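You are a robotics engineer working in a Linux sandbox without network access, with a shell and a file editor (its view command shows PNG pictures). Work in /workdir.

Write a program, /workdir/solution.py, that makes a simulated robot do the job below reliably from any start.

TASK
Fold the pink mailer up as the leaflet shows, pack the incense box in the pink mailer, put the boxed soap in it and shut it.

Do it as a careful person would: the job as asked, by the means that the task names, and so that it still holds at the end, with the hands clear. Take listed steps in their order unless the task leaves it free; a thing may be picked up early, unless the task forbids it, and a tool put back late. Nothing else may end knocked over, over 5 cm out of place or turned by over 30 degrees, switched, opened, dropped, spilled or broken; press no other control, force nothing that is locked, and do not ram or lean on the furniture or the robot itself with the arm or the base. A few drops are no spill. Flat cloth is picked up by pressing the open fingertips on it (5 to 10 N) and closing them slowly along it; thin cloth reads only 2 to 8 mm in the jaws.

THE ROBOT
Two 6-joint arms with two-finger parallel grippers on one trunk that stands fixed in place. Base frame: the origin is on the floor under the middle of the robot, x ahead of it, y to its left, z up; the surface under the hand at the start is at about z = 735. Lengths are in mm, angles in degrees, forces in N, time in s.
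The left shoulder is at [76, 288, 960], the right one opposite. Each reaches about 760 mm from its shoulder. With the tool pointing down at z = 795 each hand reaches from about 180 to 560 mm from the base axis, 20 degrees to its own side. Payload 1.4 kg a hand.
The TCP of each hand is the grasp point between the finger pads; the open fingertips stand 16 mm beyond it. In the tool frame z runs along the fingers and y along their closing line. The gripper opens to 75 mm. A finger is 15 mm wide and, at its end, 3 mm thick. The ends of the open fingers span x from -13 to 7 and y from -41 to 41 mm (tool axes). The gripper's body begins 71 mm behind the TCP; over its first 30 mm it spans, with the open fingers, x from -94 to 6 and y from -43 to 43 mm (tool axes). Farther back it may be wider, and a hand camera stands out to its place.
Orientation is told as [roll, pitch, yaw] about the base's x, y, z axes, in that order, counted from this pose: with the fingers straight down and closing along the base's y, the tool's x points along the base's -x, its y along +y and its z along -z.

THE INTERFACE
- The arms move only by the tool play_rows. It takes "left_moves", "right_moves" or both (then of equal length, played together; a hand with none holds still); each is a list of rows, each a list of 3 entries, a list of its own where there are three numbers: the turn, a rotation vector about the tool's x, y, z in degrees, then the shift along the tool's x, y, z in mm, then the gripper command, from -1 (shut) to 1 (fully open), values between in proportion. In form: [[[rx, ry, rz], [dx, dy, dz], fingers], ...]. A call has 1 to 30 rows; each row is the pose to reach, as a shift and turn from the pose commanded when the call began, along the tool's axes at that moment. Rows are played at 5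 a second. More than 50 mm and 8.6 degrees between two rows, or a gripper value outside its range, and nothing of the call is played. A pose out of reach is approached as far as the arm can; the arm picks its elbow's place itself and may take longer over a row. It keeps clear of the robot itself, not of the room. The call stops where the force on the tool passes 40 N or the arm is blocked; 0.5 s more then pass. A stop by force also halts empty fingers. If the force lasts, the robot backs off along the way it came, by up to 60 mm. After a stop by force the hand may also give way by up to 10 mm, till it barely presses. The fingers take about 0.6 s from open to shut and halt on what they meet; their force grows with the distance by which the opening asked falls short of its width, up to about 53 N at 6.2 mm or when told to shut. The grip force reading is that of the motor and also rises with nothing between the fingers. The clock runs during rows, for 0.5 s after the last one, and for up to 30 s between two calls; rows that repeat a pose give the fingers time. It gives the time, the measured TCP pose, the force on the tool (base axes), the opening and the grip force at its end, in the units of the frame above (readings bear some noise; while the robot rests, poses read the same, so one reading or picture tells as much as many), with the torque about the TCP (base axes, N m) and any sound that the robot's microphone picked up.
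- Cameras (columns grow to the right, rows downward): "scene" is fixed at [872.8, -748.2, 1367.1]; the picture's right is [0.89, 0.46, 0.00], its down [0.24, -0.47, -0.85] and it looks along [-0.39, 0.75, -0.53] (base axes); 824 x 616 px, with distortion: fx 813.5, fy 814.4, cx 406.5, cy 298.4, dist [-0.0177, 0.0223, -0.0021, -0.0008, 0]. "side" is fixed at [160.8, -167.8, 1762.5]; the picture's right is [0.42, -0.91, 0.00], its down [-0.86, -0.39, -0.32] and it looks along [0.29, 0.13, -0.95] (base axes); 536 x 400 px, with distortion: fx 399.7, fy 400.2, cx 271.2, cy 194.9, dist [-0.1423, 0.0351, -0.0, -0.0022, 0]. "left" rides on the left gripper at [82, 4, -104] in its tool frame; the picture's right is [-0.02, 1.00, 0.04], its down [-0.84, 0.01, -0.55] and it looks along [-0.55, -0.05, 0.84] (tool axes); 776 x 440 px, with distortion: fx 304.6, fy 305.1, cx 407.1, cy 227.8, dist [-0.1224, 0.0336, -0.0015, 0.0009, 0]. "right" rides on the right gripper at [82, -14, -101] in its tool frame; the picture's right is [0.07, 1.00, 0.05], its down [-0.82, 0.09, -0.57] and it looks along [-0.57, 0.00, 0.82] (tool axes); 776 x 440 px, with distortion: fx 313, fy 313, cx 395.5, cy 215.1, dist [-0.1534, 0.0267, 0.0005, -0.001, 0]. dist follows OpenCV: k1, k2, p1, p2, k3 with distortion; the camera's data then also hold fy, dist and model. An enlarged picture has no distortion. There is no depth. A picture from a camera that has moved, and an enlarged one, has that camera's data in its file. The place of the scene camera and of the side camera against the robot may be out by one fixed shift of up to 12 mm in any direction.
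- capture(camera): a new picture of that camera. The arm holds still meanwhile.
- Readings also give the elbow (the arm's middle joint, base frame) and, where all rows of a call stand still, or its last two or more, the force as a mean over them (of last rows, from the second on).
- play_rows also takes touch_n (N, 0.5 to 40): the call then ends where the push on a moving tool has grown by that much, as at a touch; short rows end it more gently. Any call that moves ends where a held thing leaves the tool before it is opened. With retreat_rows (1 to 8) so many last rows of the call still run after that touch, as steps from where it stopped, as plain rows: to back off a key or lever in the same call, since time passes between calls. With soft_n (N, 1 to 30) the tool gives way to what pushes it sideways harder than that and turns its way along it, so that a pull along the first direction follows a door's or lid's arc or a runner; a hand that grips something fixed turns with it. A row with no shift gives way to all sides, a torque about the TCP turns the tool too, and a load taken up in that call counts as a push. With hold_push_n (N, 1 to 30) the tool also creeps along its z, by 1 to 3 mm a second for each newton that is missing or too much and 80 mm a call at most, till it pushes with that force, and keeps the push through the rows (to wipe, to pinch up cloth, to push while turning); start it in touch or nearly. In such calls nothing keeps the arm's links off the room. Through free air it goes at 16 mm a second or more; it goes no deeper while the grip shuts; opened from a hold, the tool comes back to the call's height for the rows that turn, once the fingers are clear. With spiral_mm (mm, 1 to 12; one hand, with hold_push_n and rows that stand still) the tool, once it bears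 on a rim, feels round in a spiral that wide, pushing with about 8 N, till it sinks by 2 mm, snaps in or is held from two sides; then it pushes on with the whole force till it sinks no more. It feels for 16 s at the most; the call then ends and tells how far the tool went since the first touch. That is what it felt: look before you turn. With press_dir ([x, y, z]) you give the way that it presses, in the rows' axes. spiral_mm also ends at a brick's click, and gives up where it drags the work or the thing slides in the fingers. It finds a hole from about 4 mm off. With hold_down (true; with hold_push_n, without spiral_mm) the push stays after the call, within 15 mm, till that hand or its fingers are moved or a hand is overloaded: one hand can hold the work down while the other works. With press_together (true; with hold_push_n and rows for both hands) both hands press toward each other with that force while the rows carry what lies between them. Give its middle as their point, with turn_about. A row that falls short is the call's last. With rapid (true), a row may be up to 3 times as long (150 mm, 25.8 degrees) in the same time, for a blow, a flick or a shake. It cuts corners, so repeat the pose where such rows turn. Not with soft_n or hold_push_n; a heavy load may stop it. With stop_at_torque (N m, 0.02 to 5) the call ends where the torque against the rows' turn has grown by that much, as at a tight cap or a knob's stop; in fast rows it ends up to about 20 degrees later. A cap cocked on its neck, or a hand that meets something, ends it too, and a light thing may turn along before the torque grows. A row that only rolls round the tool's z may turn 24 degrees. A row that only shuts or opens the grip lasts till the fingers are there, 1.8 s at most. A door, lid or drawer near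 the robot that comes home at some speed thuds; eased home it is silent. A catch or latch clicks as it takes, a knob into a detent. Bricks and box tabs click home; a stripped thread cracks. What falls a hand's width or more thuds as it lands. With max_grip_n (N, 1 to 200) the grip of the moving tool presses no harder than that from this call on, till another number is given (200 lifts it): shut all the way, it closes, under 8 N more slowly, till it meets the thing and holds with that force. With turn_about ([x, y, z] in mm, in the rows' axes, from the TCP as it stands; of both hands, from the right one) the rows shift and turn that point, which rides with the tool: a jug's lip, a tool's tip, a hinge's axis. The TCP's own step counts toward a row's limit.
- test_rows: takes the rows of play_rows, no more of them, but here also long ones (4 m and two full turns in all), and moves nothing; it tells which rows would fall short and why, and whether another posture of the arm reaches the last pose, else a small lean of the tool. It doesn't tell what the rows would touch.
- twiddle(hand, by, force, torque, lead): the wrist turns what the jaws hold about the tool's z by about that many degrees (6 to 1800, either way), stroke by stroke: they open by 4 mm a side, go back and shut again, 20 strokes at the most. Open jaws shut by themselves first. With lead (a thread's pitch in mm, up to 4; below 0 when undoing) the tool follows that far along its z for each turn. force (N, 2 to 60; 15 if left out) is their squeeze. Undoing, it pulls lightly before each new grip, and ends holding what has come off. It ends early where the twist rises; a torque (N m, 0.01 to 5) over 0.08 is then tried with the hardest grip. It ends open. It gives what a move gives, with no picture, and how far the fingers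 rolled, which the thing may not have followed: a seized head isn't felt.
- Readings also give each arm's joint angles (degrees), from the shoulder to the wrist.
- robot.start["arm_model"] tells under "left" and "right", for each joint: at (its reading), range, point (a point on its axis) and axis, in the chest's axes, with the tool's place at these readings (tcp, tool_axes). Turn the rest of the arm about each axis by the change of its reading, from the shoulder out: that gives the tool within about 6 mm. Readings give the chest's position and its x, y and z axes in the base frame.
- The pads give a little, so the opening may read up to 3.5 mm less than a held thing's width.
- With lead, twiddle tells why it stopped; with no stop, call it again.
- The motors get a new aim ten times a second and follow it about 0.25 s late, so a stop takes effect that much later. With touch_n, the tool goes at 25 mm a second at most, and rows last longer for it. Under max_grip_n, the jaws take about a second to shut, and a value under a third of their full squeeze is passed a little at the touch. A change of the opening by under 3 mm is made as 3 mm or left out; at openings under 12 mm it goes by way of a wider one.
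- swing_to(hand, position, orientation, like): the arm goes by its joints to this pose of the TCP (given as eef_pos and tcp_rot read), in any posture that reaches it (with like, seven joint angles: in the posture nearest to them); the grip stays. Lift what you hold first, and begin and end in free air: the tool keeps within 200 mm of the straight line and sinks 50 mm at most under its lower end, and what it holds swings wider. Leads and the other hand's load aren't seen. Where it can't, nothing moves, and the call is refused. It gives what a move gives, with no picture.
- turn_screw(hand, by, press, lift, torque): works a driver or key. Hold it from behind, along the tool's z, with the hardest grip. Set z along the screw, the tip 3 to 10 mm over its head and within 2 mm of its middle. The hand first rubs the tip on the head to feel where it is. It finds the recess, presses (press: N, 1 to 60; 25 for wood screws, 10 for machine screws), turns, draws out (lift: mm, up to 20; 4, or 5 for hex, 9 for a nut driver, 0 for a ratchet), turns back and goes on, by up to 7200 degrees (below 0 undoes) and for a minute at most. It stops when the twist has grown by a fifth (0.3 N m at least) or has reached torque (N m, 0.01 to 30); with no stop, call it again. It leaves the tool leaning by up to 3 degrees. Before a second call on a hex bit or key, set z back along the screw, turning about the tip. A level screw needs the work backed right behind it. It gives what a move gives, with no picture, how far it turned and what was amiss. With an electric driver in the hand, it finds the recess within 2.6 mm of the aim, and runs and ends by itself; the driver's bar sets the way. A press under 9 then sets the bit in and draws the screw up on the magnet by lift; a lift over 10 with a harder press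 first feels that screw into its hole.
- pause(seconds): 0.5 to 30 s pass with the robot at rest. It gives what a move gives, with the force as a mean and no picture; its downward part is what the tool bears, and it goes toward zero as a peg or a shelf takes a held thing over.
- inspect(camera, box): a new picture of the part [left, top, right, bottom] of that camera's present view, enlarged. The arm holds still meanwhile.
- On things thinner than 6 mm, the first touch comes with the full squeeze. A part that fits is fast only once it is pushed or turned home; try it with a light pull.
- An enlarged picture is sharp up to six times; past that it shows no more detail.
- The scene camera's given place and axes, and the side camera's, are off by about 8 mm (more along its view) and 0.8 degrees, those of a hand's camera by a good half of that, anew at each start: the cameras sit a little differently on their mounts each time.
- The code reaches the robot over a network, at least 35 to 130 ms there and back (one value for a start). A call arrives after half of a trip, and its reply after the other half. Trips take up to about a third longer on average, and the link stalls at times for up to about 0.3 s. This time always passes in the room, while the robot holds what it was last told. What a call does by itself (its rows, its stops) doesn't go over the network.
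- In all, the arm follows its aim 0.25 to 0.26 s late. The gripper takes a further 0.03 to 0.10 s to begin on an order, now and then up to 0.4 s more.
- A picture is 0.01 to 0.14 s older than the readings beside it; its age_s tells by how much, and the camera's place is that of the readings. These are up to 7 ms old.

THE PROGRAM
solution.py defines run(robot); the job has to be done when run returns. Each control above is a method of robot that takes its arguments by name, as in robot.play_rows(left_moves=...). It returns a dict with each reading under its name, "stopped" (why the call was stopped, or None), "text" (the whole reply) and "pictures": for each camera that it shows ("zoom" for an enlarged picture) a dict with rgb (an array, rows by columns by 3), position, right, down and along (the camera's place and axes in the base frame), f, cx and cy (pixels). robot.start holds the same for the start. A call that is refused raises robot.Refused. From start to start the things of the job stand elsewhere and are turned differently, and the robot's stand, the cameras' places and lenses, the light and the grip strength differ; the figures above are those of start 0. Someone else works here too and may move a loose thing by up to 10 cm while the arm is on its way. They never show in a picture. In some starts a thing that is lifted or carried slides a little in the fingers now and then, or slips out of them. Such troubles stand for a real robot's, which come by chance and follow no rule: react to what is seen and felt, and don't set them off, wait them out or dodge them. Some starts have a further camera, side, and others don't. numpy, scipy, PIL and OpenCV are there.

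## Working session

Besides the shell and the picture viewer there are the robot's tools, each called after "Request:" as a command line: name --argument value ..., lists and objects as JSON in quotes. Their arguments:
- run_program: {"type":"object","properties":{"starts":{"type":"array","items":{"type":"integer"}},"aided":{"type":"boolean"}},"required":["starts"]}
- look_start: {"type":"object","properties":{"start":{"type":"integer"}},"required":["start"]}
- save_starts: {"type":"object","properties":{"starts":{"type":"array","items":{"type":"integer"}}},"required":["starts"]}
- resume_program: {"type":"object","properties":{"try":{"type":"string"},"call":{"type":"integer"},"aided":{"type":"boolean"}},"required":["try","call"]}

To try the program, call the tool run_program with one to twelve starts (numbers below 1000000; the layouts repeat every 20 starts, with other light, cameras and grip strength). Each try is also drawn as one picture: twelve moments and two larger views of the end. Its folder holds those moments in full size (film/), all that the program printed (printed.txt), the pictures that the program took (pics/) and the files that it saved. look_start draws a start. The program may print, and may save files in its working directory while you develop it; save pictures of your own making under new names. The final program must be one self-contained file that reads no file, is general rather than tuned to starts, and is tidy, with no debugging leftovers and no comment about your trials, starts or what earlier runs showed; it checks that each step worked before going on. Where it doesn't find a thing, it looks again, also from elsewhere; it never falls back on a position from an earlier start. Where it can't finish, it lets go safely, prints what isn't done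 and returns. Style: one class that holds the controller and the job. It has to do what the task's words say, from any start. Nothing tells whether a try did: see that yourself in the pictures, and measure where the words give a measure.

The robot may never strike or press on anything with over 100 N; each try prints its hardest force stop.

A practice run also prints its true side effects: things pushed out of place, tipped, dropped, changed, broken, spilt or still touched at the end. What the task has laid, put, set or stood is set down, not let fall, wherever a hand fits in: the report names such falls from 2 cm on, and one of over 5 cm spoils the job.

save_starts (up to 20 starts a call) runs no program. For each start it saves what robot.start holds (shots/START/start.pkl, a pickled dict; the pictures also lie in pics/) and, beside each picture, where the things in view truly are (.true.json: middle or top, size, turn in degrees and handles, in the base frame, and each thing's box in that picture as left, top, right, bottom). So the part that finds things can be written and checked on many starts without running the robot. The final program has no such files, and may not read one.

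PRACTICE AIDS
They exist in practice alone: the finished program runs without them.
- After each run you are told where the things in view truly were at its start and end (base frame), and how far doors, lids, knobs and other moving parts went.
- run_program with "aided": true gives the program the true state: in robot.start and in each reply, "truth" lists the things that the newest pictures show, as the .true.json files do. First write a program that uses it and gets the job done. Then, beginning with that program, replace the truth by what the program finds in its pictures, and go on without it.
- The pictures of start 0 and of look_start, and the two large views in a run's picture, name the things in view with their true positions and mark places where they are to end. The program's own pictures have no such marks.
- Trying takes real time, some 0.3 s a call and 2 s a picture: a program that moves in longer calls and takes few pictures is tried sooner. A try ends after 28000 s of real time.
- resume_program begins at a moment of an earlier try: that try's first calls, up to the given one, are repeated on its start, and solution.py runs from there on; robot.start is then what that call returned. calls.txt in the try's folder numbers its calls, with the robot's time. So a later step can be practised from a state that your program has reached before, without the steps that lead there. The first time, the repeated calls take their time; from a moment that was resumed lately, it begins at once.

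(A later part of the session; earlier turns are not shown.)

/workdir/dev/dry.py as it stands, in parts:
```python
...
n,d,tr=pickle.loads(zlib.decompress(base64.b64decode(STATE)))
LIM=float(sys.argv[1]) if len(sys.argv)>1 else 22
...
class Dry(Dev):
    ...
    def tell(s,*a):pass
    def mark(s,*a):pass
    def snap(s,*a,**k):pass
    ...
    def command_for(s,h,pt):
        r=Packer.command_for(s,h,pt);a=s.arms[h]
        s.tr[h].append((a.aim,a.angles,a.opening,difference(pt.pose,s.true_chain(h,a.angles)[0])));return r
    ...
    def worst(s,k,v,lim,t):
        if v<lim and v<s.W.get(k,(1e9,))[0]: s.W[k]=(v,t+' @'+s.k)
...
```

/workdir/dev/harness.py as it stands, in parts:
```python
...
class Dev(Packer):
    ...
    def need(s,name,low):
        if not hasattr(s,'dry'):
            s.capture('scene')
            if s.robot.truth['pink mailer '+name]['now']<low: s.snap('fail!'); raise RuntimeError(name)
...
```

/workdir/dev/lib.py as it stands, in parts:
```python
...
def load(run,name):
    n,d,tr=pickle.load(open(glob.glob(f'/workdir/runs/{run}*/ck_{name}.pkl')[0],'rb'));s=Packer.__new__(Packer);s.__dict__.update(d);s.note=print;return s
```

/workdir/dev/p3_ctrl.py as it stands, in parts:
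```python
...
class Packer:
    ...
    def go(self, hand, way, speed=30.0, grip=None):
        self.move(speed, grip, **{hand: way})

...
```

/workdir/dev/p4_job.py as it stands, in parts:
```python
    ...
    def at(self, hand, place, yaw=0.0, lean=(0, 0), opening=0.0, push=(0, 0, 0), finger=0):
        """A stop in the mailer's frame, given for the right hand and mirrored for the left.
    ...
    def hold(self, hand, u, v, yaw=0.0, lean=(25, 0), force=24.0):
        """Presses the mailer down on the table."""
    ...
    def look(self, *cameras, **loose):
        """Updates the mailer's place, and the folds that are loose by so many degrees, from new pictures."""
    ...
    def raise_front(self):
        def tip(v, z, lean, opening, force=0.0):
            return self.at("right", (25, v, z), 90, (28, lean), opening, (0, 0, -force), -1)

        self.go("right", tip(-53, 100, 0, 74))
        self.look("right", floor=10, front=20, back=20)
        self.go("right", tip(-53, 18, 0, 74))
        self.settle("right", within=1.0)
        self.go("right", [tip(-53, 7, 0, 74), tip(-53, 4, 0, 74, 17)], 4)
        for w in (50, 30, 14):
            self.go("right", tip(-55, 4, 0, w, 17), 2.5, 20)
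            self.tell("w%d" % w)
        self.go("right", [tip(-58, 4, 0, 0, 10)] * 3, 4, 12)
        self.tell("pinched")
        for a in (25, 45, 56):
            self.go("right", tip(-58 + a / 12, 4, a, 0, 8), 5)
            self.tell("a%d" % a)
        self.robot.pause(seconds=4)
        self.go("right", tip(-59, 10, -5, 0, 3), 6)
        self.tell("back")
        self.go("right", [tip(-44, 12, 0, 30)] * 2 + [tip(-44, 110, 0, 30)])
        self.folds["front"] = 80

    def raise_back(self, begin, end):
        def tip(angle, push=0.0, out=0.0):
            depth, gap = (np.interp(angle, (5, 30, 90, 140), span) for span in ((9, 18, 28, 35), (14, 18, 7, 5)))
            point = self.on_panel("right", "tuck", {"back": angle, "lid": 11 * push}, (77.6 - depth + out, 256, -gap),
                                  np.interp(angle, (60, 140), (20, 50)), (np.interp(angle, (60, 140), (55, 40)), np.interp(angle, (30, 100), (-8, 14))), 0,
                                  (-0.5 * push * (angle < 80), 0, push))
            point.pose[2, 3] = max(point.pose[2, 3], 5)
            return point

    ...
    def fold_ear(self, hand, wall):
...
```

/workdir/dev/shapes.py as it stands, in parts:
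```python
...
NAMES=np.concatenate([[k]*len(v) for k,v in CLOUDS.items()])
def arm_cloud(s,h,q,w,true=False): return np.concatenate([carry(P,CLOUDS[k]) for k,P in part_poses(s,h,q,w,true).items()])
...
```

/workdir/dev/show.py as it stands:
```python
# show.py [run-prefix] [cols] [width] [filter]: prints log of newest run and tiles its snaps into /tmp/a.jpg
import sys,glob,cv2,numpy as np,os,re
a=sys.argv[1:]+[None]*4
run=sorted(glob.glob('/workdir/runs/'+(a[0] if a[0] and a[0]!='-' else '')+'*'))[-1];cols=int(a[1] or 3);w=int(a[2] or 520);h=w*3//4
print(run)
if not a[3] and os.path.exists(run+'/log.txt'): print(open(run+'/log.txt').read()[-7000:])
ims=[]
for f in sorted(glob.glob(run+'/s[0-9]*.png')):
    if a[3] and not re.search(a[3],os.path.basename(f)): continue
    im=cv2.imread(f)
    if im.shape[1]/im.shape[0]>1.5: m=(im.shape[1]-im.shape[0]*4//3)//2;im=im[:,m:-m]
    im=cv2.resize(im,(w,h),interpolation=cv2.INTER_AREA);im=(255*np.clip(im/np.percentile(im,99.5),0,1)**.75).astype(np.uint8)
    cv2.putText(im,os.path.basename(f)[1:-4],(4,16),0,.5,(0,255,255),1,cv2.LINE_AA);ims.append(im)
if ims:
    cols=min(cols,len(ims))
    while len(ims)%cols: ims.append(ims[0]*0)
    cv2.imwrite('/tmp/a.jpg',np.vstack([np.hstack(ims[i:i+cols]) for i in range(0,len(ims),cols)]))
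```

Request:
resume_program --try "025_start14" --call 96 --aided true

```text
start 14: the program ran to its end; ended at 245 s after 80 calls; force stops 0; side effects: mailer is still touched; picture: runs/033_start14/film.png
truly, at the start (base frame, mm): pink mailer middle [419.0, -46.0, 745.0], turned -113.0 degrees; incense box middle [421.0, 310.0, 753.0], turned -90.0 degrees; pink mailer inside top [422.0, -47.0, 747.0], turned -113.0 degrees; boxed soap middle [439.0, -341.0, 754.0], turned -99.0 degrees; pink mailer left front ear middle [383.0, 96.0, 745.0], turned to -0.0 degrees (shut 90.0, open 0.0); pink mailer front wall middle [336.0, -10.0, 745.0], turned to 0.0 degrees (shut 90.0, open 0.0); pink mailer left outer wall middle [468.0, 69.0, 745.0], turned to -0.0 degrees (shut 90.0, open 0.0); pink mailer left wall top middle [482.0, 101.0, 745.0], turned to 0.0 degrees (shut 90.0, open 0.0); pink mailer left inner wall middle [496.0, 133.0, 745.0], turned to 0.0 degrees (shut 90.0, open 0.0); pink mailer right front ear middle [291.0, -117.0, 745.0], turned to -0.0 degrees (shut 90.0, open 0.0); pink mailer left back ear middle [547.0, 26.0, 745.0], turned to 0.0 degrees (shut 90.0, open 0.0); pink mailer back wall middle [502.0, -82.0, 745.0], turned to -0.0 degrees (shut 90.0, open 0.0); pink mailer right outer wall middle [369.0, -160.0, 745.0], turned to -0.0 degrees (shut 90.0, open 0.0); pressing board middle [466.0, 69.0, 638.0], turned -89.0 degrees; pink mailer right wall top middle [355.0, -192.0, 745.0], turned to 0.0 degrees (shut 90.0, open 0.0); pink mailer right back ear middle [454.0, -188.0, 745.0], turned to 0.0 degrees (shut 90.0, open 0.0)
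truly, at the end (base frame, mm): pink mailer middle [363.0, 0.0, 745.0], turned -96.0 degrees; incense box middle [421.0, 310.0, 753.0], turned -90.0 degrees; pink mailer inside top [367.0, -1.0, 747.0], turned -96.0 degrees; boxed soap middle [439.0, -341.0, 754.0], turned -99.0 degrees; pink mailer front wall middle [276.0, 9.0, 758.0], turned to 24.3 degrees (shut 90.0, open 0.0); pink mailer right front ear middle [265.0, -107.0, 758.0], turned to 0.1 degrees (shut 90.0, open 0.0); pink mailer right outer wall middle [350.0, -125.0, 745.0], turned to 0.0 degrees (shut 90.0, open 0.0); pink mailer left front ear middle [289.0, 124.0, 758.0], turned to 0.0 degrees (shut 90.0, open 0.0); pink mailer right wall top middle [347.0, -159.0, 745.0], turned to 0.1 degrees (shut 90.0, open 0.0); pink mailer left outer wall middle [376.0, 124.0, 745.0], turned to 0.3 degrees (shut 90.0, open 0.0); pink mailer back wall middle [452.0, -10.0, 754.0], turned to 17.2 degrees (shut 90.0, open 0.0); pink mailer right inner wall middle [343.0, -193.0, 745.0], turned to -0.0 degrees (shut 90.0, open 0.0); pink mailer right back ear middle [438.0, -125.0, 754.0], turned to 1.1 degrees (shut 90.0, open 0.0); pink mailer left wall top middle [380.0, 159.0, 745.0], turned to -0.0 degrees (shut 90.0, open 0.0); pink mailer left back ear middle [463.0, 106.0, 754.0], turned to 0.0 degrees (shut 90.0, open 0.0); pink mailer left inner wall middle [384.0, 193.0, 746.0], turned to -0.0 degrees (shut 90.0, open 0.0)
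truly, parts that move: pink mailer left front ear turns from 90 (shut) to 0 (open) degrees: -0 at the start, -0 to -0 on the way, 0 at the end; pink mailer front wall turns from 90 (shut) to 0 (open) degrees: 0 at the start, 0 to 49.7 on the way, 24.3 at the end; pink mailer left outer wall turns from 90 (shut) to 0 (open) degrees: -0 at the start, -0 to 0.4 on the way, 0.3 at the end; pink mailer left wall top turns from 90 (shut) to 0 (open) degrees: 0 at the start, 0 to 0 on the way, -0 at the end; pink mailer left inner wall turns from 90 (shut) to 0 (open) degrees: 0 at the start, 0 to 0 on the way, -0 at the end; pink mailer right front ear turns from 90 (shut) to 0 (open) degrees: -0 at the start, -0 to 0.2 on the way, 0.1 at the end; pink mailer left back ear turns from 90 (shut) to 0 (open) degrees: 0 at the start, 0 to 0 on the way, 0 at the end; pink mailer back wall turns from 90 (shut) to 0 (open) degrees: -0 at the start, -0 to 46.9 on the way, 17.2 at the end
EXC
```

```bash
cd /workdir && python3 dev/show.py - 3 600
```

```text
/workdir/runs/033_start14
look 395 {'x': 369.9, 'y': -4.9, 'yaw': -95.2, 'floor': 0.3, 'back': -0.1}
squeezed [384, -2, 745] y-95 t0 | R 103.0,85.0,-4.9 e -1.0,2.1,-3.1 F -0,4,21 w67.2 g10
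forked [381, -1, 745] y-95 t0 B:5 lid:-2 | R 104.7,73.1,7.5 e 0.7,-5.6,-7.2 F -1,5,19 w53.5 g0
let go [378, -3, 745] y-96 t0 | R 105.5,85.7,110.3 e 1.5,0.2,0.3 F 3,-3,-0 w74.8 g0
look 389 {'x': 366.8, 'y': -5.1, 'yaw': -95.8, 'floor': 0.5, 'back': 4.8}
squeezed [379, -3, 745] y-95 t0 B:4 | R 101.3,87.2,-3.1 e -2.7,4.3,-1.3 F 1,1,15 w63.4 g7
forked [373, -1, 745] y-96 t0 B:6 | R 101.7,68.7,16.4 e -2.3,-3.2,-5.4 F -0,4,11 w51.2 g0
let go [371, -2, 745] y-97 t0 | R 104.0,85.5,112.0 e -0.0,0.0,2.0 F 1,-3,-1 w74.8 g0
look 393 {'x': 359.8, 'y': -4.4, 'yaw': -96.7, 'floor': 0.4, 'back': 5.6}
squeezed [371, -2, 745] y-96 t0 lid:-1 Rbe:1 | R 101.4,87.4,-2.6 e -2.6,4.5,-0.9 F 0,2,16 w61.9 g6
forked [363, -1, 745] y-95 t0 B:47 Rbe:3 | R 102.0,70.8,17.2 e -2.0,-0.5,-4.1 F -1,3,15 w56.1 g8
let go [361, -1, 745] y-96 t0 B:17 Rbe:1 | R 103.0,86.7,110.5 e -1.0,1.2,0.5 F 2,-2,-1 w75.0 g0
look 359 {'x': 350.1, 'y': -3.4, 'yaw': -96.3, 'floor': 0.5, 'back': 17.6}
== mark b1 call 137 t 189.0
look 251 {'x': 349.8, 'y': -5.5, 'yaw': -96.5, 'floor': 0.0, 'back': 16.5, 'front': 0.8}
squeezed [360, -1, 745] y-96 t0 | R 31.4,-89.0,-2.1 e 1.4,-3.1,-0.4 F 0,-4,24 w70.1 g15
forked [362, -1, 745] y-96 t0 F:11 | R 31.5,-82.1,11.7 e 1.5,1.0,-3.5 F 2,-5,22 w61.7 g0
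let go F:8 | R 30.7,-89.6,111.1 e 0.7,-1.1,1.1 F 2,0,0 w74.5 g0
look 256 {'x': 348.3, 'y': -5.6, 'yaw': -96.1, 'floor': -0.4, 'back': 15.6, 'front': 8.2}
squeezed [360, -1, 745] y-96 t0 | R 30.3,-88.7,-1.3 e 0.3,-2.9,0.4 F 0,-3,18 w67.4 g6
forked [363, 0, 745] y-96 t0 F:50 | R 29.9,-76.4,20.3 e -0.1,0.1,-2.9 F -2,-3,13 w58.6 g12
let go [363, -1, 745] y-96 t0 F:24 | R 29.8,-87.9,109.7 e -0.2,0.6,-0.3 F -1,1,0 w74.5 g0
look 250 {'x': 350.0, 'y': -4.9, 'yaw': -96.1, 'floor': -0.1, 'back': 15.8, 'front': 22.7}
== mark f1 call 167 t 235.0
look 256 {'x': 351.8, 'y': -2.4, 'yaw': -96.2, 'floor': 1.2, 'front': 20.0, 'back': 18.3}
  ! 175 play_rows {'right hand out of reach, approached as far as the arm can': "row 9 (row 9: the arm would meet the robot's body; short by 16.0 mm
("right", [tip(-53, 7, 0, 74), tip(-53, 4, 0, 74, 17)], 4)
    ~~~~~~~^^^^^^^^^^^^^^^^^^^^^^^^^^^^^^^^^^^^^^^^^^^^^^^^^^^^^^^^^^
  File "solution.py", line 554, in go
    self.move(speed, grip, **{hand: way})
    ~~~~~~~~~^^^^^^^^^^^^^^^^^^^^^^^^^^^^
  File "solution.py", line 525, in move
    self.play(commands, {"max_grip_n": grip} if grip else {})
    ~~~~~~~~~^^^^^^^^^^^^^^^^^^^^^^^^^^^^^^^^^^^^^^^^^^^^^^^^
  File "solution.py", line 551, in play
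    raise Interrupted
<run_path>.Interrupted

real time 147 calls 176
```

```bash
cd /workdir && tail -5 runs/033_start14/calls.txt | cut -c1-600; cat dev/dry.py; cat dev/shapes.py; cat dev/show.py dev/build.py
```

```text
172 240.0 s play_rows
173 240.9 s play_rows
174 241.9 s play_rows
175 244.2 s play_rows
176 245.0 s swing_to
import sys,os,inspect as insp
os.chdir('/tmp');src=open('/workdir/solution.py').read();exec(compile(src,'/workdir/solution.py','exec'));exec(open('/workdir/dev/shapes.py').read())
n,d,tr=pickle.loads(zlib.decompress(base64.b64decode(STATE)))
LIM=float(sys.argv[1]) if len(sys.argv)>1 else 22
CL=float(sys.argv[2]) if len(sys.argv)>2 else 10
def _pc(p):
    g=np.stack(np.meshgrid(np.arange(-228,228,4.),np.arange(-122,294,4.)),-1).reshape(-1,2);o=p.outline[:,:2].astype(np.float32)
    g=g[np.all((g>=o.min(0))&(g<=o.max(0)),1)];g=[q for q in g if cv2.pointPolygonTest(o,tuple(q),False)>=0]
    for a,b in zip(o,np.roll(o,1,0)): g+=list(np.linspace(a,b,int(np.linalg.norm(a-b)/3)+2))
    return np.c_[np.array(g),np.full(len(g),1.5)]
PC={k:_pc(p) for k,p in PANELS.items()};PN=np.concatenate([[k]*len(v) for k,v in PC.items()])
class Dry(Dev):
    dry=True;rows=0;calls=0
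    def note(s,*a):pass
    def tell(s,*a):pass
    def mark(s,*a):pass
    def snap(s,*a,**k):pass
    def settle(s,*a,**k):pass
    def capture(s,*a,**k):pass
    def width(s,h):return s.arms[h].opening+12
    def look(s,*a,**k):
        for n in k: s.folds.setdefault(n,0)
    def fork(s,h,n,*a):
        Packer.fork(s,h,n,*a);s.folds[n]=7 if s.folds.get(n,0)<3 else 21
    def on_panel(s,hand,name,folds,*a,**k):
        r=Packer.on_panel(s,hand,name,folds,*a,**k);r.folds={(f if f in PANELS else hand+' '+f):v for f,v in folds.items()};r.touch=name;return r
    def command_for(s,h,pt):
        r=Packer.command_for(s,h,pt);a=s.arms[h]
        s.tr[h].append((a.aim,a.angles,a.opening,difference(pt.pose,s.true_chain(h,a.angles)[0])));return r
    def read_angles(s,h): return s.arms[h].angles
    def move(s,speed=30.,grip=None,**ways):
        ways={h:w if isinstance(w,list) else [w] for h,w in ways.items()};s.W={};s.calls+=1;K=max(map(len,ways.values()))
        s.f1=dict(s.folds,**s.held)
        for k in range(K):
            leg={h:w[min(k,len(w)-1)] for h,w in ways.items()};s.f0=s.f1;s.held={};s.k='%d/%d'%(k,K);s.touch=getattr(s,'lt','#');s.lt='#'
            for p in leg.values():
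                if hasattr(p,'folds'): s.held=p.folds;s.touch=s.lt=p.touch
            s.f1=dict(s.folds,**s.held);Packer.move(s,speed,**leg)
        o=['%s %.0f %s'%(k,*v) for k,v in s.W.items()]
        if o:
            fr=[f for f in insp.stack()[1:] if f.function!='go' and 'solution' in f.filename]
            print('<'.join('%s:%d'%(f.function,f.lineno) for f in fr[:2]),'::',' | '.join(o))
        return True
    def worst(s,k,v,lim,t):
        if v<lim and v<s.W.get(k,(1e9,))[0]: s.W[k]=(v,t+' @'+s.k)
    def play(s,cmds,*a,**kw):
        N=max(map(len,s.tr.values()));s.rows+=N
        for i in range(N):
            T={h:s.tr[h][i] if s.tr[h] else (s.arms[h].aim,s.arms[h].angles,s.arms[h].opening,np.zeros(6)) for h in HANDS}
            for k in (0,1):
                c=clearance(s,{h:T[h][k] for h in HANDS},{h:T[h][2] for h in HANDS});s.worst('shelf',c[2],LIM,'');s.worst('arms',c[0],LIM,c[1])
            t=(i+1)/N;f={k:s.f0.get(k,0)*(1-t)+t*v for k,v in s.f1.items()}
            C=np.concatenate([carry(s.mailer@panel_pose(k,f),v) for k,v in PC.items()]);up=C[:,2]>6
            for h in HANDS:
                s.worst('ik '+h,-np.linalg.norm(T[h][3]),-3,str(T[h][1].round()))
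                A=arm_cloud(s,h,T[h][1],T[h][2],True);near=np.char.startswith(NAMES,'f')&(NAMES!='fore')&(np.concatenate(list(CLOUDS.values()))[:,2]>-32)
                s.worst('table '+h,A[~near,2].min(),CL,NAMES[~near][A[~near,2].argmin()])
                for m,c in ((~near,up),(near,up&~np.char.endswith(PN,s.touch))):
                    if c.any():
                        dd,j=cKDTree(C[c],balanced_tree=False).query(A[m],distance_upper_bound=CL);k=dd.argmin()
                        if dd[k]<CL: s.worst(h[0].upper()+'~'+PN[c][j[k]],dd[k],CL,NAMES[m][k])
        s.tr={h:[] for h in HANDS}
        return True
if os.path.exists('/workdir/dev/dry_extra.py'): exec(open('/workdir/dev/dry_extra.py').read())
s=Dry.__new__(Dry);s.folds={};s.held={};s.__dict__.update(d);s.robot=SimpleNamespace(truth=tr,fresh=set(tr),n=0,pause=lambda **k:s.reading);s.tr={h:[] for h in HANDS}
experiment(s);print('dry: rows',s.rows,'calls',s.calls)
from scipy.spatial import ConvexHull,cKDTree
def _box(x,y,z): return np.array([[a,b,c] for a in x for b in y for c in z],float)
def _cyl(a,b,r):
    a=np.array(a,float);b=np.array(b,float);d=(b-a)/np.linalg.norm(b-a);u=np.cross(d,[.3,.5,.81]);u/=np.linalg.norm(u);v=np.cross(d,u)
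    return np.array([e+r*(u*np.cos(t)+v*np.sin(t)) for e in(a,b) for t in np.arange(10)*np.pi/5])
SECT=[(0,-6.5,2.3),(-29,-32,7),(-54,-55,18),(-69,-94,24),(-84,-94,24)]
def finger_hulls(s): return [np.r_[_box((a[1],6.3),(0,s*a[2]),(a[0],)),_box((b[1],6.3),(0,s*b[2]),(b[0],))] for a,b in zip(SECT,SECT[1:])]
BODY=[_box((-94,6),(-43,43),(-85,-104)),_cyl((-44,0,-104),(-44,0,-205),30),_box((-95,-73),(-15,15),(-104,-125))]
def cloud(hulls,gap=6):
    P=[]
    for h in hulls:
        for tri in h[ConvexHull(h).simplices]:
            n=int(max(np.linalg.norm(tri-np.roll(tri,1,0),axis=1))/gap)+1
            P+=[(i*tri[0]+j*tri[1]+(n-i-j)*tri[2])/n for i in range(n+1) for j in range(n+1-i)]
    P=np.array(P);_,k=np.unique(np.round(P/gap*1.3),axis=0,return_index=True);return P[k]
CAM=[_box((-15,80),(-4,4),(-130,-140)),_box((74,102),(-14,14),(-120,-150))]
WRIST=[_cyl((36,0,0),(97,0,0),30),_box((-30,90),(-20,20),(25,48)),_cyl((0,-36,74),(0,36,74),33)]
FORE=[_box((20,225),(-20,20),(0,50))]
PARTS={'f+':finger_hulls(1),'f-':finger_hulls(-1),'body':BODY,'cam':CAM,'wrist':WRIST,'fore':FORE}
CLOUDS={k:cloud(v,12 if k=='fore' else 7) for k,v in PARTS.items()}
def part_poses(s,h,q,w,true=False):
    T,d,p=chain(s.arms[h].model,q);tip=T@FINGER_END
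    c=p[5]+d[5]*((p[4]-p[5])@d[5]);x=(p[4]-c)/np.linalg.norm(p[4]-c);z=p[3]-c;z-=x*(z@x);z/=np.linalg.norm(z)
    f=(p[3]-p[2])/np.linalg.norm(p[3]-p[2]);y=np.cross(z,x)
    P={'f+':tip@frame((0,w/2,0)),'f-':tip@frame((0,-w/2,0)),'body':tip,'cam':tip,'wrist':frame(c,np.array([x,y,z]).T),'fore':frame(p[2],np.array([f,y,np.cross(f,y)]).T)}
    G=s.true_chain(h,q)[0]@inverse(tip) if true else frame((0,0,225))
    return {k:G@v for k,v in P.items()}
NAMES=np.concatenate([[k]*len(v) for k,v in CLOUDS.items()])
def arm_cloud(s,h,q,w,true=False): return np.concatenate([carry(P,CLOUDS[k]) for k,P in part_poses(s,h,q,w,true).items()])
def clearance(s,qs,ws):
    A,B=[arm_cloud(s,h,qs[h],ws[h]) for h in HANDS]
    d,i=cKDTree(B,balanced_tree=False).query(A,distance_upper_bound=45);k=d.argmin()
    sh=min(np.hypot(np.maximum(C[:,0]-150,0),np.maximum(abs(C[:,2]-130)-30,0)).min() for C in (A,B))
    return (d[k],NAMES[k]+'/'+NAMES[i[k]],sh) if d[k]<45 else (45,'',sh)
# show.py [run-prefix] [cols] [width] [filter]: prints log of newest run and tiles its snaps into /tmp/a.jpg
import sys,glob,cv2,numpy as np,os,re
a=sys.argv[1:]+[None]*4
run=sorted(glob.glob('/workdir/runs/'+(a[0] if a[0] and a[0]!='-' else '')+'*'))[-1];cols=int(a[1] or 3);w=int(a[2] or 520);h=w*3//4
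print(run)
if not a[3] and os.path.exists(run+'/log.txt'): print(open(run+'/log.txt').read()[-7000:])
ims=[]
for f in sorted(glob.glob(run+'/s[0-9]*.png')):
    if a[3] and not re.search(a[3],os.path.basename(f)): continue
    im=cv2.imread(f)
    if im.shape[1]/im.shape[0]>1.5: m=(im.shape[1]-im.shape[0]*4//3)//2;im=im[:,m:-m]
    im=cv2.resize(im,(w,h),interpolation=cv2.INTER_AREA);im=(255*np.clip(im/np.percentile(im,99.5),0,1)**.75).astype(np.uint8)
    cv2.putText(im,os.path.basename(f)[1:-4],(4,16),0,.5,(0,255,255),1,cv2.LINE_AA);ims.append(im)
if ims:
    cols=min(cols,len(ims))
    while len(ims)%cols: ims.append(ims[0]*0)
    cv2.imwrite('/tmp/a.jpg',np.vstack([np.hstack(ims[i:i+cols]) for i in range(0,len(ims),cols)]))
import sys,glob,pickle,base64,zlib
d='/workdir/dev/'
src=''.join(open(f).read() for f in sorted(glob.glob(d+'p[0-9]*.py')))+open(d+'harness.py').read()+open(d+sys.argv[1]).read()
st=''
if len(sys.argv)>2:
    f=glob.glob(f'/workdir/runs/{sys.argv[2]}*/ck_{sys.argv[3]}.pkl')[0];b=open(f,'rb').read();st=base64.b64encode(zlib.compress(b)).decode()
    print('resume',f.split('/')[3],'call',pickle.loads(b)[0])
src+=f'\nSTATE={st!r}\n'
compile(src,'solution.py','exec');open('/workdir/solution.py','w').write(src)
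```

View /workdir/runs/033_start14/film.png

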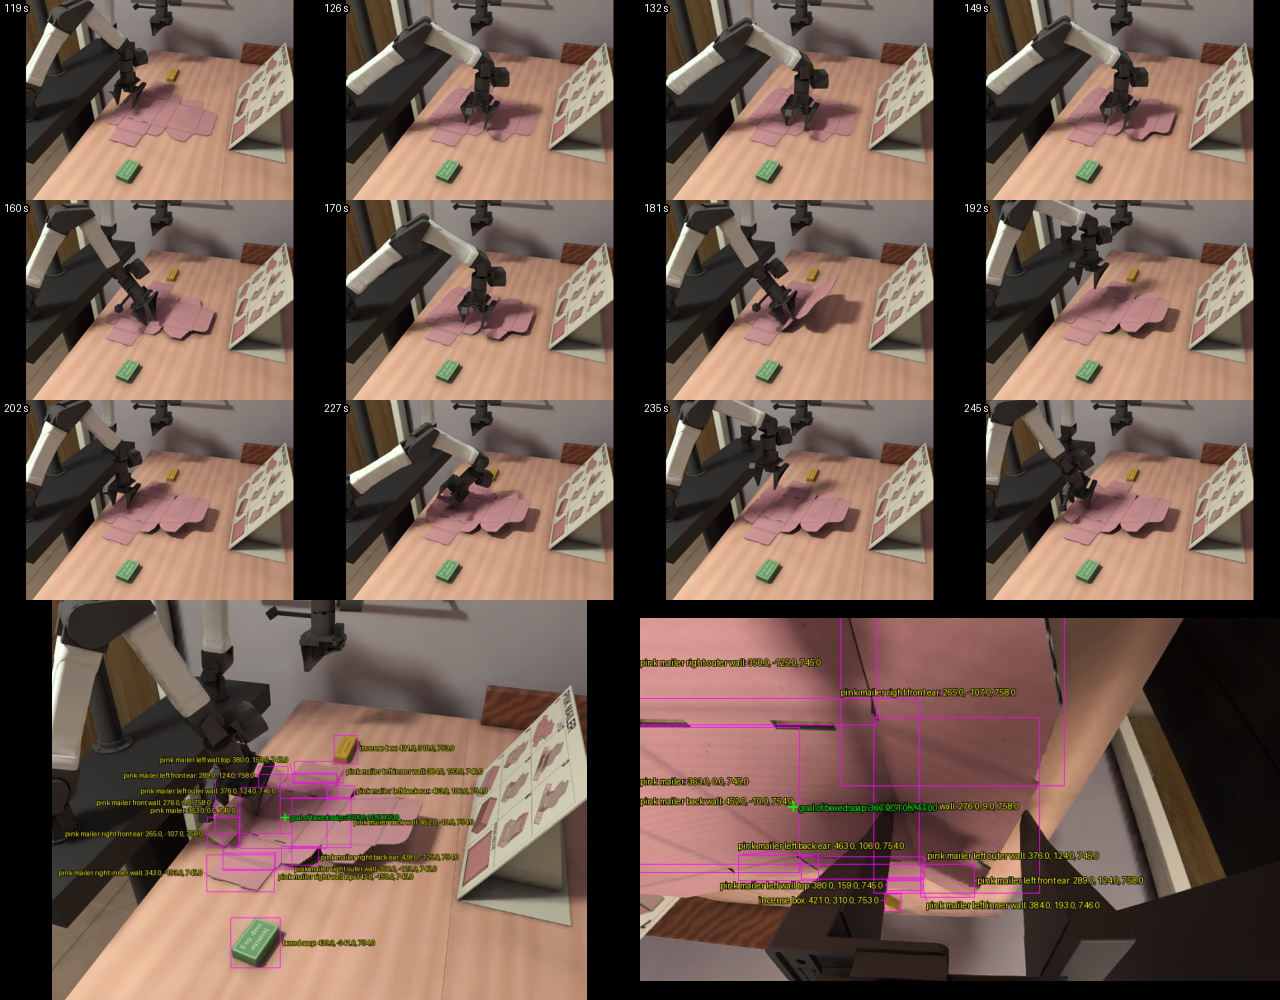

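```bash
cd /workdir && cat > dev/e.py <<'E'
def experiment(s):
    s.raise_front(); s.tell('front'); s.need('front wall',60); s.mark('front')
E
python3 dev/build.py e.py 033 f1 && python3 dev/dry.py 90 2 | cut -c1-250; cat dev/lib.py; cat > /tmp/t.py <<'E'
exec(open('/workdir/dev/lib.py').read())
s=load('033','f1')
def tip(v, z, lean, opening, force=0.0):
    return s.at("right", (25, v, z), 90, (28, lean), opening, (0, 0, -force), -1)
for f in (0,0,5,10,17):
    c=s.command_for('right',tip(-53,4,0,74,f));a=s.arms['right']
    C=arm_cloud(s,'right',a.aim,74);k=C[:,0].argmin()
    print(f,a.aim.round(),c[:3,3].round())
    for n in set(NAMES):
        D=C[NAMES==n];d=np.hypot(np.maximum(D[:,0]-150,0),np.maximum(abs(D[:,2]-130)-30,0));print('   ',n,D[d.argmin()].round(),D[:,2].min().round(),end='')
    print()
E
python3 /tmp/t.py
```

```text
resume 033_start14 call 167
raise_front:764<experiment:951 :: shelf 53  @0/1 | arms 45  @0/1
raise_front:766<experiment:951 :: shelf 47  @0/1 | arms 45  @0/1
raise_front:768<experiment:951 :: shelf 25  @1/2 | arms 45  @0/2
raise_front:770<experiment:951 :: shelf 33  @0/1 | arms 45  @0/1 | R~front 1 f+ @0/1
raise_front:770<experiment:951 :: shelf 51  @0/1 | arms 45  @0/1 | R~front 1 f+ @0/1
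raise_front:770<experiment:951 :: shelf 62  @0/1 | arms 45  @0/1 | R~front 0 f+ @0/1
raise_front:772<experiment:951 :: shelf 76  @0/3 | arms 45  @0/3
raise_front:775<experiment:951 :: arms 45  @0/1
raise_front:775<experiment:951 :: arms 45  @0/1
raise_front:775<experiment:951 :: arms 45  @0/1
raise_front:778<experiment:951 :: arms 45  @0/1 | shelf 83  @0/1
raise_front:780<experiment:951 :: arms 45  @0/3
dry: rows 66 calls 12
import glob,pickle
exec(''.join(open(f).read() for f in sorted(glob.glob('/workdir/dev/p[0-9]*.py'))));exec(open('/workdir/dev/shapes.py').read())
np.set_printoptions(precision=1,suppress=True,linewidth=200)
def load(run,name):
    n,d,tr=pickle.load(open(glob.glob(f'/workdir/runs/{run}*/ck_{name}.pkl')[0],'rb'));s=Packer.__new__(Packer);s.__dict__.update(d);s.note=print;return s
0 [ 50.  24. 133.  -2.  73. -29.] [265. -16. 769.]
    wrist [222. -78. 209.] 189.0    cam [ 232. -169.   99.] 73.0    body [217. -61. 109.] 91.0    f- [297. -61.  90.] 18.0    f+ [200. -48.  92.] 19.0    fore [214. -87. 288.] 288.0
0 [ 50.  24. 133.  -2.  73. -29.] [265. -16. 769.]
    wrist [222. -78. 209.] 189.0    cam [ 232. -169.   99.] 73.0    body [217. -61. 109.] 91.0    f- [297. -61.  90.] 18.0    f+ [200. -48.  92.] 19.0    fore [214. -87. 288.] 288.0
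5 [ 50.  25. 134.   0.  73. -28.] [250. -31. 757.]
    wrist [217. -83. 202.] 176.0    cam [ 220. -181.   98.] 69.0    body [207. -71. 102.] 79.0    f- [286. -74.  78.] 3.0    f+ [190. -54.  88.] 8.0    fore [213. -88. 281.] 281.0
10 [ 50.  26. 134.   3.  73. -28.] [235. -48. 746.]
    wrist [213. -89. 195.] 162.0    cam [ 209. -192.   97.] 66.0    body [196. -82.  95.] 68.0    f- [274. -87.  68.] -9.0    f+ [181. -54.  87.] -1.0    fore [212. -89. 274.] 274.0
17 [ 50.  28. 136.   6.  73. -27.] [214. -71. 733.]
    wrist [206. -96. 187.] 145.0    cam [ 194. -205.   94.] 66.0    body [182. -98.  89.] 55.0    f- [ 257. -106.   55.] -24.0    f+ [171. -51.  85.] -10.0    fore [211. -91. 264.] 264.0
```

```bash
cd /workdir && python3 - <<'E'
p='dev/p4_job.py';s=open(p).read()
s=s.replace('''return self.at("right", (25, v, z), 90, (28, lean), opening, (0, 0, -force), -1)''','''return self.at("right", (25, v, z), 90, (np.interp(lean, (20, 45), (0, 28)), lean), opening, (0, 0, -force), -1)''')
s=s.replace("for a in (25, 45, 56):\n            self.go(\"right\", tip(-58 + a / 12, 4, a, 0, 8), 5)","for a in (20, 45, 56):\n            self.go(\"right\", tip(-58 + a / 12, 4, a, 0, 6), 5)")
s=s.replace('''self.go("right", tip(-59, 10, -5, 0, 3), 6)''','''self.go("right", [tip(-56, 6, 20, 0, 4), tip(-59, 10, -5, 0, 3)], 6)''')
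open(p,'w').write(s)
p='dev/dry.py';s=open(p).read()
s=s.replace("s.worst('shelf',c[2],LIM,'')","s.worst('shelf',c[2],48,'')")
open(p,'w').write(s)
E
cat > dev/e.py <<'E'
def experiment(s):
    s.raise_front(); s.tell('front'); s.need('front wall',60); s.mark('front')
    s.go('right',s.at('right',(150,-20,130),60)); s.look('right',front=20,back=20,floor=15); s.hold('left',40,-27,0,(22,-12)); s.folds['floor']=0; s.look('right',front=20,back=20); s.mark('held')
    s.raise_back(s.folds['back']-5,68); s.tell('b2'); s.need('back wall',28); s.mark('b2')
    s.hold("left", 150, -15, 0, (35, 0))
    s.raise_back(26,144); s.snap('back'); s.need('back wall',60); s.mark('back')
    s.fold_ear('right','back'); s.fold_ear('right','front'); s.snap('ears',('scene','right')); s.mark('ears')
E
python3 dev/build.py e.py 033 f1 && python3 dev/dry.py 30 3 | cut -c1-200
```

```text
resume 033_start14 call 167
raise_front:768<experiment:951 :: shelf 42  @1/2
raise_front:770<experiment:951 :: R~front 1 f+ @0/1
raise_front:770<experiment:951 :: R~front 0 f+ @0/1
raise_front:770<experiment:951 :: R~front 1 f+ @0/1
raise_front:775<experiment:951 :: R~lid 2 wrist @0/1
hold:708<experiment:952 :: shelf 22  @1/2
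raise_back:792<experiment:953 :: shelf 22  @0/3
raise_back:794<experiment:953 :: shelf 22  @0/1
raise_back:796<experiment:953 :: shelf 22  @0/1
raise_back:796<experiment:953 :: shelf 22  @0/1
raise_back:796<experiment:953 :: shelf 22  @0/1
raise_back:796<experiment:953 :: shelf 22  @0/1
raise_back:796<experiment:953 :: shelf 22  @0/1
raise_back:796<experiment:953 :: shelf 22  @0/1 | R~tuck 1 f+ @0/1
raise_back:799<experiment:953 :: shelf 22  @0/5 | R~tuck 2 f+ @0/5
raise_back:801<experiment:953 :: shelf 22  @0/1
raise_back:796<experiment:955 :: R~tuck 2 f+ @0/1
raise_back:796<experiment:955 :: R~tuck 1 f+ @0/1
raise_back:796<experiment:955 :: shelf 21  @0/1
raise_back:799<experiment:955 :: shelf 37  @0/5 | R~tuck 1 f+ @3/5
dry: rows 369 calls 57
```

```bash
cd /workdir && sed -i 's/np.interp(angle, (60, 140), (20, 50))/np.interp(angle, (60, 140), (20, 80))/' dev/p4_job.py && sed -i "s/s.hold('left',40,-27,0,(22,-12))/s.hold('left',30,5,90,(0,-15),18)/; s/-5,68)/-5,84)/; s/raise_back(26,144)/raise_back(36,144)/" dev/e.py && sed -i 's/tip(-53, 4, 0, 74, 17)/tip(-53, 4, 0, 74, 10)/' dev/p4_job.py && python3 dev/build.py e.py 033 f1 && python3 dev/dry.py 30 6 | cut -c1-200
```

```text
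resume 033_start14 call 167
raise_front:768<experiment:951 :: shelf 43  @1/2
raise_front:770<experiment:951 :: R~front 1 f+ @0/1
raise_front:770<experiment:951 :: R~front 0 f+ @0/1
raise_front:770<experiment:951 :: R~front 1 f+ @0/1
raise_front:775<experiment:951 :: R~lid 2 wrist @0/1
raise_front:780<experiment:951 :: R~front 4 f+ @0/3
hold:707<experiment:952 :: arms 1 wrist/f+ @1/2
hold:708<experiment:952 :: arms 0 wrist/body @1/2
raise_back:792<experiment:953 :: arms 0 wrist/body @0/3
raise_back:796<experiment:953 :: R~tuck 6 f+ @0/1
raise_back:796<experiment:953 :: R~tuck 3 f+ @0/1
raise_back:796<experiment:953 :: R~tuck 1 f+ @0/1
raise_back:796<experiment:953 :: R~tuck 2 f+ @0/1 | arms 12 wrist/f- @0/1 | L~tuck 4 wrist @0/1
raise_back:799<experiment:953 :: arms 22 wrist/f+ @0/5 | R~tuck 1 f+ @0/5
raise_back:794<experiment:955 :: R~tuck 5 f+ @0/1
raise_back:796<experiment:955 :: R~tuck 4 f+ @0/1
raise_back:796<experiment:955 :: R~tuck 1 f+ @0/1
raise_back:796<experiment:955 :: R~tuck 2 f+ @0/1
raise_back:796<experiment:955 :: shelf 44  @0/1
raise_back:799<experiment:955 :: R~tuck 1 f+ @3/5
dry: rows 387 calls 57
```

```bash
cd /workdir && python3 - <<'E'
import json,glob
for n in range(20):
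    T={}
    for f in glob.glob(f'shots/{n}/pics/*.true.json'):
        d=json.load(open(f))
        for t in (d if isinstance(d,list) else d.get('things',d)): T[t['name']]=t
    o=[]
    for k,t in T.items():
        if not k.startswith('pink mailer '): o.append('%s %s y%d'%(k[:8],[int(v) for v in t.get('centre',t.get('top'))[:2]],t['yaw'])+(' %s'%[int(v) for v in t['size']] if n==0 else ''))
    print(n,' | '.join(sorted(o)))
E
```

```text
0 boxed so [454, -330] y-90 [72, 46, 20] | incense  [442, 280] y-87 [120, 36, 18] | pink mai [446, -60] y-57 [186, 118, 3] | pressing [494, 53] y-87 [660, 510, 7]
1 boxed so [437, -365] y-70 | incense  [417, 238] y-85 | pink mai [478, -154] y17
2 boxed so [430, -348] y-135 | incense  [482, 290] y-96 | pink mai [379, -27] y-107
3 boxed so [486, -333] y-78 | incense  [416, 264] y-84 | pink mai [442, -45] y-100
4 boxed so [431, -298] y-89 | incense  [484, 341] y-95 | pink mai [447, 0] y-72
5 boxed so [347, -376] y-104 | incense  [369, 258] y-89 | pink mai [347, -70] y-97
6 boxed so [381, -328] y-95 | incense  [369, 328] y-90 | pink mai [389, 15] y-160
7 boxed so [391, -290] y-99 | incense  [346, 380] y-84 | pink mai [368, 136] y-54
8 boxed so [401, -228] y-91 | incense  [346, 387] y-84 | pink mai [336, 33] y-122
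9 boxed so [444, -208] y-87 | incense  [455, 391] y-89 | pink mai [397, 51] y-83Traceback (most recent call last):
  File "<stdin>", line 9, in <module>
KeyError: 'yaw'
```

```bash
cd /workdir && cat dev/p2_vision.py
```

```text
# ---------------------------------------------------------------- pictures

def told_pose(picture):
    """The camera's pose in the base frame, as the picture tells it."""
    u, _, v = np.linalg.svd(np.array([picture["right"], picture["down"], picture["along"]]).T)
    return frame(picture["position"], u @ v)


def project(picture, camera, points):
    """Pixels of points; what is behind or far beside the camera lands outside the picture."""
    local = (np.asarray(points, float) - camera[:3, 3]) @ camera[:3, :3]
    depth = np.maximum(local[..., 2], 1e-3)
    x, y = local[..., 0] / depth, local[..., 1] / depth
    k1, k2, p1, p2, k3 = picture.get("dist", np.zeros(5))
    r = np.minimum(x * x + y * y, 4.0)
    x, y = np.clip(x, -9, 9), np.clip(y, -9, 9)
    x, y = x * k + 2 * p1 * x * y + p2 * (r + 2 * x * x), y * k + p1 * (r + 2 * y * y) + 2 * p2 * x * y
    return np.stack([picture["f"] * x + picture["cx"], picture.get("fy", picture["f"]) * y + picture["cy"]], -1)


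def in_view(picture, pixels, margin=3):
    height, width = picture["rgb"].shape[:2]
    return np.all((pixels > margin) & (pixels < [width - 1 - margin, height - 1 - margin]), -1)


def sample(image, pixels):
    """Image values on a two-dimensional array of pixels."""
    return cv2.remap(image, pixels.astype(np.float32), None, cv2.INTER_LINEAR, borderMode=cv2.BORDER_REPLICATE)


def smoothed(picture, blur=0.6):
    return cv2.GaussianBlur(picture["rgb"].astype(np.float32), (0, 0), blur)


PINK = np.array([0.35, -1.0, 0.65], np.float32)


def plan_view(picture, camera, height, cell):
    """The picture laid on a level plane: its colours, where it is seen, and the plane's points."""
    x, y = np.meshgrid(np.arange(80, 860, cell), np.arange(-620, 620, cell), indexing="ij")
    points = np.stack([x, y, np.full(x.shape, height)], -1)
    pixels = project(picture, camera, points)
    return sample(smoothed(picture, 0.8), pixels), in_view(picture, pixels), points


def search_blank(picture, camera, cell=4.0):
    """The best place of the flat blank's outline in a picture: a score and a pose."""
    colours, seen, points = plan_view(picture, camera, CARD, cell)
    pink = cv2.GaussianBlur(np.log(colours + 12) @ PINK, (0, 0), 1.0)
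    slope = np.stack(np.gradient(pink), -1)
    slope *= seen[..., None] / (np.linalg.norm(slope, axis=-1, keepdims=True) + 0.012)
    spectrum = np.fft.rfft2(cv2.GaussianBlur(slope, (0, 0), 1.0), axes=(0, 1))
    outline, normals = edge_points(BLANK_EDGES)
    best = (-1.0, None)
    for yaw in range(-180, 180, 3):
        axes = turn((0, 0, yaw))
        cells = np.round(outline @ axes.T / cell).astype(int)
        stencil = np.zeros_like(slope)
        np.add.at(stencil, (cells[:, 0], cells[:, 1]), -(normals @ axes.T)[:, :2] / len(outline))
        match = np.fft.irfft2((spectrum * np.fft.rfft2(stencil, axes=(0, 1)).conj()).sum(-1), pink.shape)
        if match.max() > best[0]:
            x, y, _ = points.reshape(-1, 3)[match.argmax()]
            best = (match.max(), on_table(x, y, yaw))
    return best


def across_edges(picture, camera, points, normals, tangents):
    """Pixels of edge points and the outward direction across each edge in the picture."""
    pixels = project(picture, camera, points)
    across = (project(picture, camera, points + tangents) - pixels)[:, ::-1] * [1, -1]
    across /= np.linalg.norm(across, axis=1, keepdims=True) + 1e-9
    outward = np.sum(across * (project(picture, camera, points + normals) - pixels), 1)
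    return pixels, across * np.sign(outward)[:, None]


def peaks(strength, steps):
    """For each row, the place and height of its highest inner peak (height 0 if it has none)."""
    k = np.argmax(strength[:, 4:-4], 1) + 4
    before, top, after = (strength[np.arange(len(k)), k + d] for d in (-1, 0, 1))
    place = steps[k] + 0.5 * np.clip(0.5 * (before - after) / (before - 2 * top + after - 1e-9), -1, 1)
    return place, top * ((top >= before) & (top >= after))


def fit_flat_blank(picture, camera, reaches=(40, 40, 25, 15, 8, 5, 3, 3)):
    """Refines a camera's pose in the flat blank's frame; also counts the edge points that agree."""
    colours = smoothed(picture)
    pink, light = colours @ PINK, colours.sum(2)
    for reach in reaches:
        points, normals = edge_points(BLANK_EDGES + (SLOT_EDGES if reach < 5 else []))
        pixels, across = across_edges(picture, camera, points, normals, np.cross((0, 0, 1), normals))
        steps = np.arange(-reach - 2, reach + 2.1, 0.5)
        profile = sample(pink, pixels[:, None] + across[:, None] * steps[:, None])
        place, height = peaks(-2 * gaussian_filter1d(profile, 1.5, axis=1, order=1), steps)
        found = pixels + across * place[:, None]
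        inside, outside = sample(light, np.array([found - 2 * across, found + 6 * across]))
        good = in_view(picture, pixels) & (height > 0.007 * inside) & (outside > 0.65 * inside)
        if good.sum() < 40:
            return camera, 0

        def misses(step):
            return np.sum((project(picture, nudged(camera, step), points[good]) - found[good]) * across[good], 1)

        step = solve(misses, np.zeros(6), [20, 20, 20, 5, 5, 5], reach / 6, rounds=2)
        agreeing = int(np.sum(np.abs(misses(step)) < 0.7))
        camera = nudged(camera, step)
    return camera, agreeing


def panel_poses(state):
    """Every panel's pose in the table frame; the state holds x, y, yaw and the folds."""
    poses = {None: on_table(state["x"], state["y"], state["yaw"])}
    for name, panel in PANELS.items():
        poses[name] = poses[panel.parent] @ about(panel.point, panel.axis * state.get(name, 0))
    return poses


def silhouette(view, poses):
    mask = np.zeros(view.pink.shape, np.uint8)
    for name, panel in PANELS.items():
        pixels = project(view.picture, view.camera, carry(poses[name], panel.rim[0] - (0, 0, CARD / 2)))
        cv2.fillPoly(mask, [np.round(8 * pixels).astype(np.int32)], 1, shift=3)
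    return mask


def new_view(picture, camera):
    colours = smoothed(picture, 0.8)
    return SimpleNamespace(picture=picture, camera=camera, pink=np.log(colours + 12) @ PINK, light=colours.sum(2))


def outline_matches(view, poses, reach):
    """Points of the mailer's outline, by panel, with the edges that the picture shows near them."""
    faces = {name: panel.rim[0] * (1, 1, carry(inverse(poses[name]), view.camera[:3, 3])[2] > 0)
             for name, panel in PANELS.items()}
    points = np.concatenate([carry(poses[name], face) for name, face in faces.items()])
    normals, tangents = (np.concatenate([panel.rim[1] @ (poses[name][:3, :3] @ turn((0, 0, angle))).T
                                         for name, panel in PANELS.items()]) for angle in (0, 90))
    pixels, across = across_edges(view.picture, view.camera, points, normals, tangents)
    covered = sample(silhouette(view, poses), np.array([pixels + k * across for k in (-3, 4, 7)]))
    expected = in_view(view.picture, pixels) & np.all(covered.T == (1, 0, 0), 1)
    steps = np.arange(-reach - 2, reach + 2.1, 0.5)
    profile = sample(view.pink, pixels[:, None] + across[:, None] * steps[:, None])
    place, height = peaks(-2 * gaussian_filter1d(profile, 1.5, axis=1, order=1), steps)
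    found = pixels + across * place[:, None]
    inside, outside = sample(view.light, np.array([found - 2 * across, found + 7 * across]))
    good = expected & (height > 0.018) & (outside > 0.6 * inside)
    return SimpleNamespace(view=view, faces=faces, good=good, found=found[good], across=across[good])


def fit_mailer(views, state, spread, reaches=(25, 15, 8, 5, 3)):
    """Refines those values of the state that spread names; also counts the outline points that agree."""
    centre = np.array([state.get(name, 0.0) for name in spread], float)
    values = centre

    def poses_at(x):
        return panel_poses({**state, **dict(zip(spread, x))})

    def misses(x):
        poses, result = poses_at(x), []
        for match in matches:
            points = np.concatenate([carry(poses[name], face) for name, face in match.faces.items()])[match.good]
            result.append(np.sum((project(match.view.picture, match.view.camera, points) - match.found) * match.across, 1))
        return np.concatenate(result)

    for reach in reaches:
        matches = [outline_matches(view, poses_at(values), reach) for view in views]
        values = solve(misses, values, np.array(list(spread.values())) / 4, max(1, reach / 5), 2, centre)
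    return {**state, **dict(zip(spread, values))}, int(np.sum(np.abs(misses(values)) < 1.5))


APEXES = np.array([[3.0, -38.8, 15.0], [3.0, 38.8, 15.0]])


def find_apex(light, guess):
    """The pixel of a dark fingertip's end near a guess, or None."""
    zoom, half = 4, 32
    patch = cv2.resize(cv2.getRectSubPix(light, (2 * half, 2 * half), tuple(map(float, guess))),
                       None, fx=zoom, fy=zoom, interpolation=cv2.INTER_CUBIC)
    dark, level = np.percentile(patch[-8 * zoom:], 6), np.percentile(patch, 60)
    for _ in range(2):
        _, labels = cv2.connectedComponents((patch < (dark + level) / 2).astype(np.uint8))
        foot = labels[-1][labels[-1] > 0]
        if not len(foot):
            return None
        rows, columns = np.nonzero(labels == np.bincount(foot).argmax())
        top, middle = rows.min(), columns[rows < rows.min() + 3 * zoom].mean()
        if top < 4 * zoom:
            return None
        level = patch[top - 3 * zoom, int(middle)]
    return guess + np.array([middle + 0.5, top]) / zoom - half
```

```bash
cd /workdir && sed -i 's/tip(-53, 4, 0, 74, 10)/tip(-53, 4, 0, 74, 17)/' dev/p4_job.py && cat > dev/e.py <<'E'
def experiment(s):
    s.raise_front(); s.tell('front'); s.need('front wall',60); s.mark('front')
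    s.go('right',s.at('right',(150,-20,130),60)); s.look('right',front=20,back=20,floor=15); s.go('right',s.at('right',(240,0,130),60))
    s.hold('left',40,-5,70,(12,-17),18); s.folds['floor']=0; s.look('right',front=20,back=20); s.mark('held')
    s.raise_back(s.folds['back']-5,80); s.tell('b2'); s.need('back wall',28); s.mark('b2')
    s.hold("left", 150, -15, 0, (35, 0))
    s.raise_back(33,144); s.snap('back'); s.need('back wall',60); s.mark('back')
    s.fold_ear('right','back'); s.fold_ear('right','front'); s.snap('ears',('scene','right')); s.mark('ears')
E
python3 dev/build.py e.py 033 f1 && python3 dev/dry.py 30 6 | grep -v 'f+ @0/1$' | cut -c1-200
```

```text
resume 033_start14 call 167
raise_front:768<experiment:951 :: shelf 42  @1/2
raise_front:775<experiment:951 :: R~lid 2 wrist @0/1
raise_front:780<experiment:951 :: R~front 4 f+ @0/3
raise_back:792<experiment:954 :: L~front 6 body @0/3
raise_back:794<experiment:954 :: L~front 6 body @0/1
raise_back:796<experiment:954 :: L~front 6 body @0/1
raise_back:796<experiment:954 :: L~front 6 body @0/1
raise_back:799<experiment:954 :: L~front 6 body @0/5 | R~tuck 1 f+ @0/5
raise_back:801<experiment:954 :: L~front 6 body @0/1
rise:699<hold:706 :: L~front 6 body @0/2
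raise_back:796<experiment:956 :: shelf 44  @0/1
raise_back:799<experiment:956 :: R~tuck 1 f+ @3/5
dry: rows 389 calls 58
```

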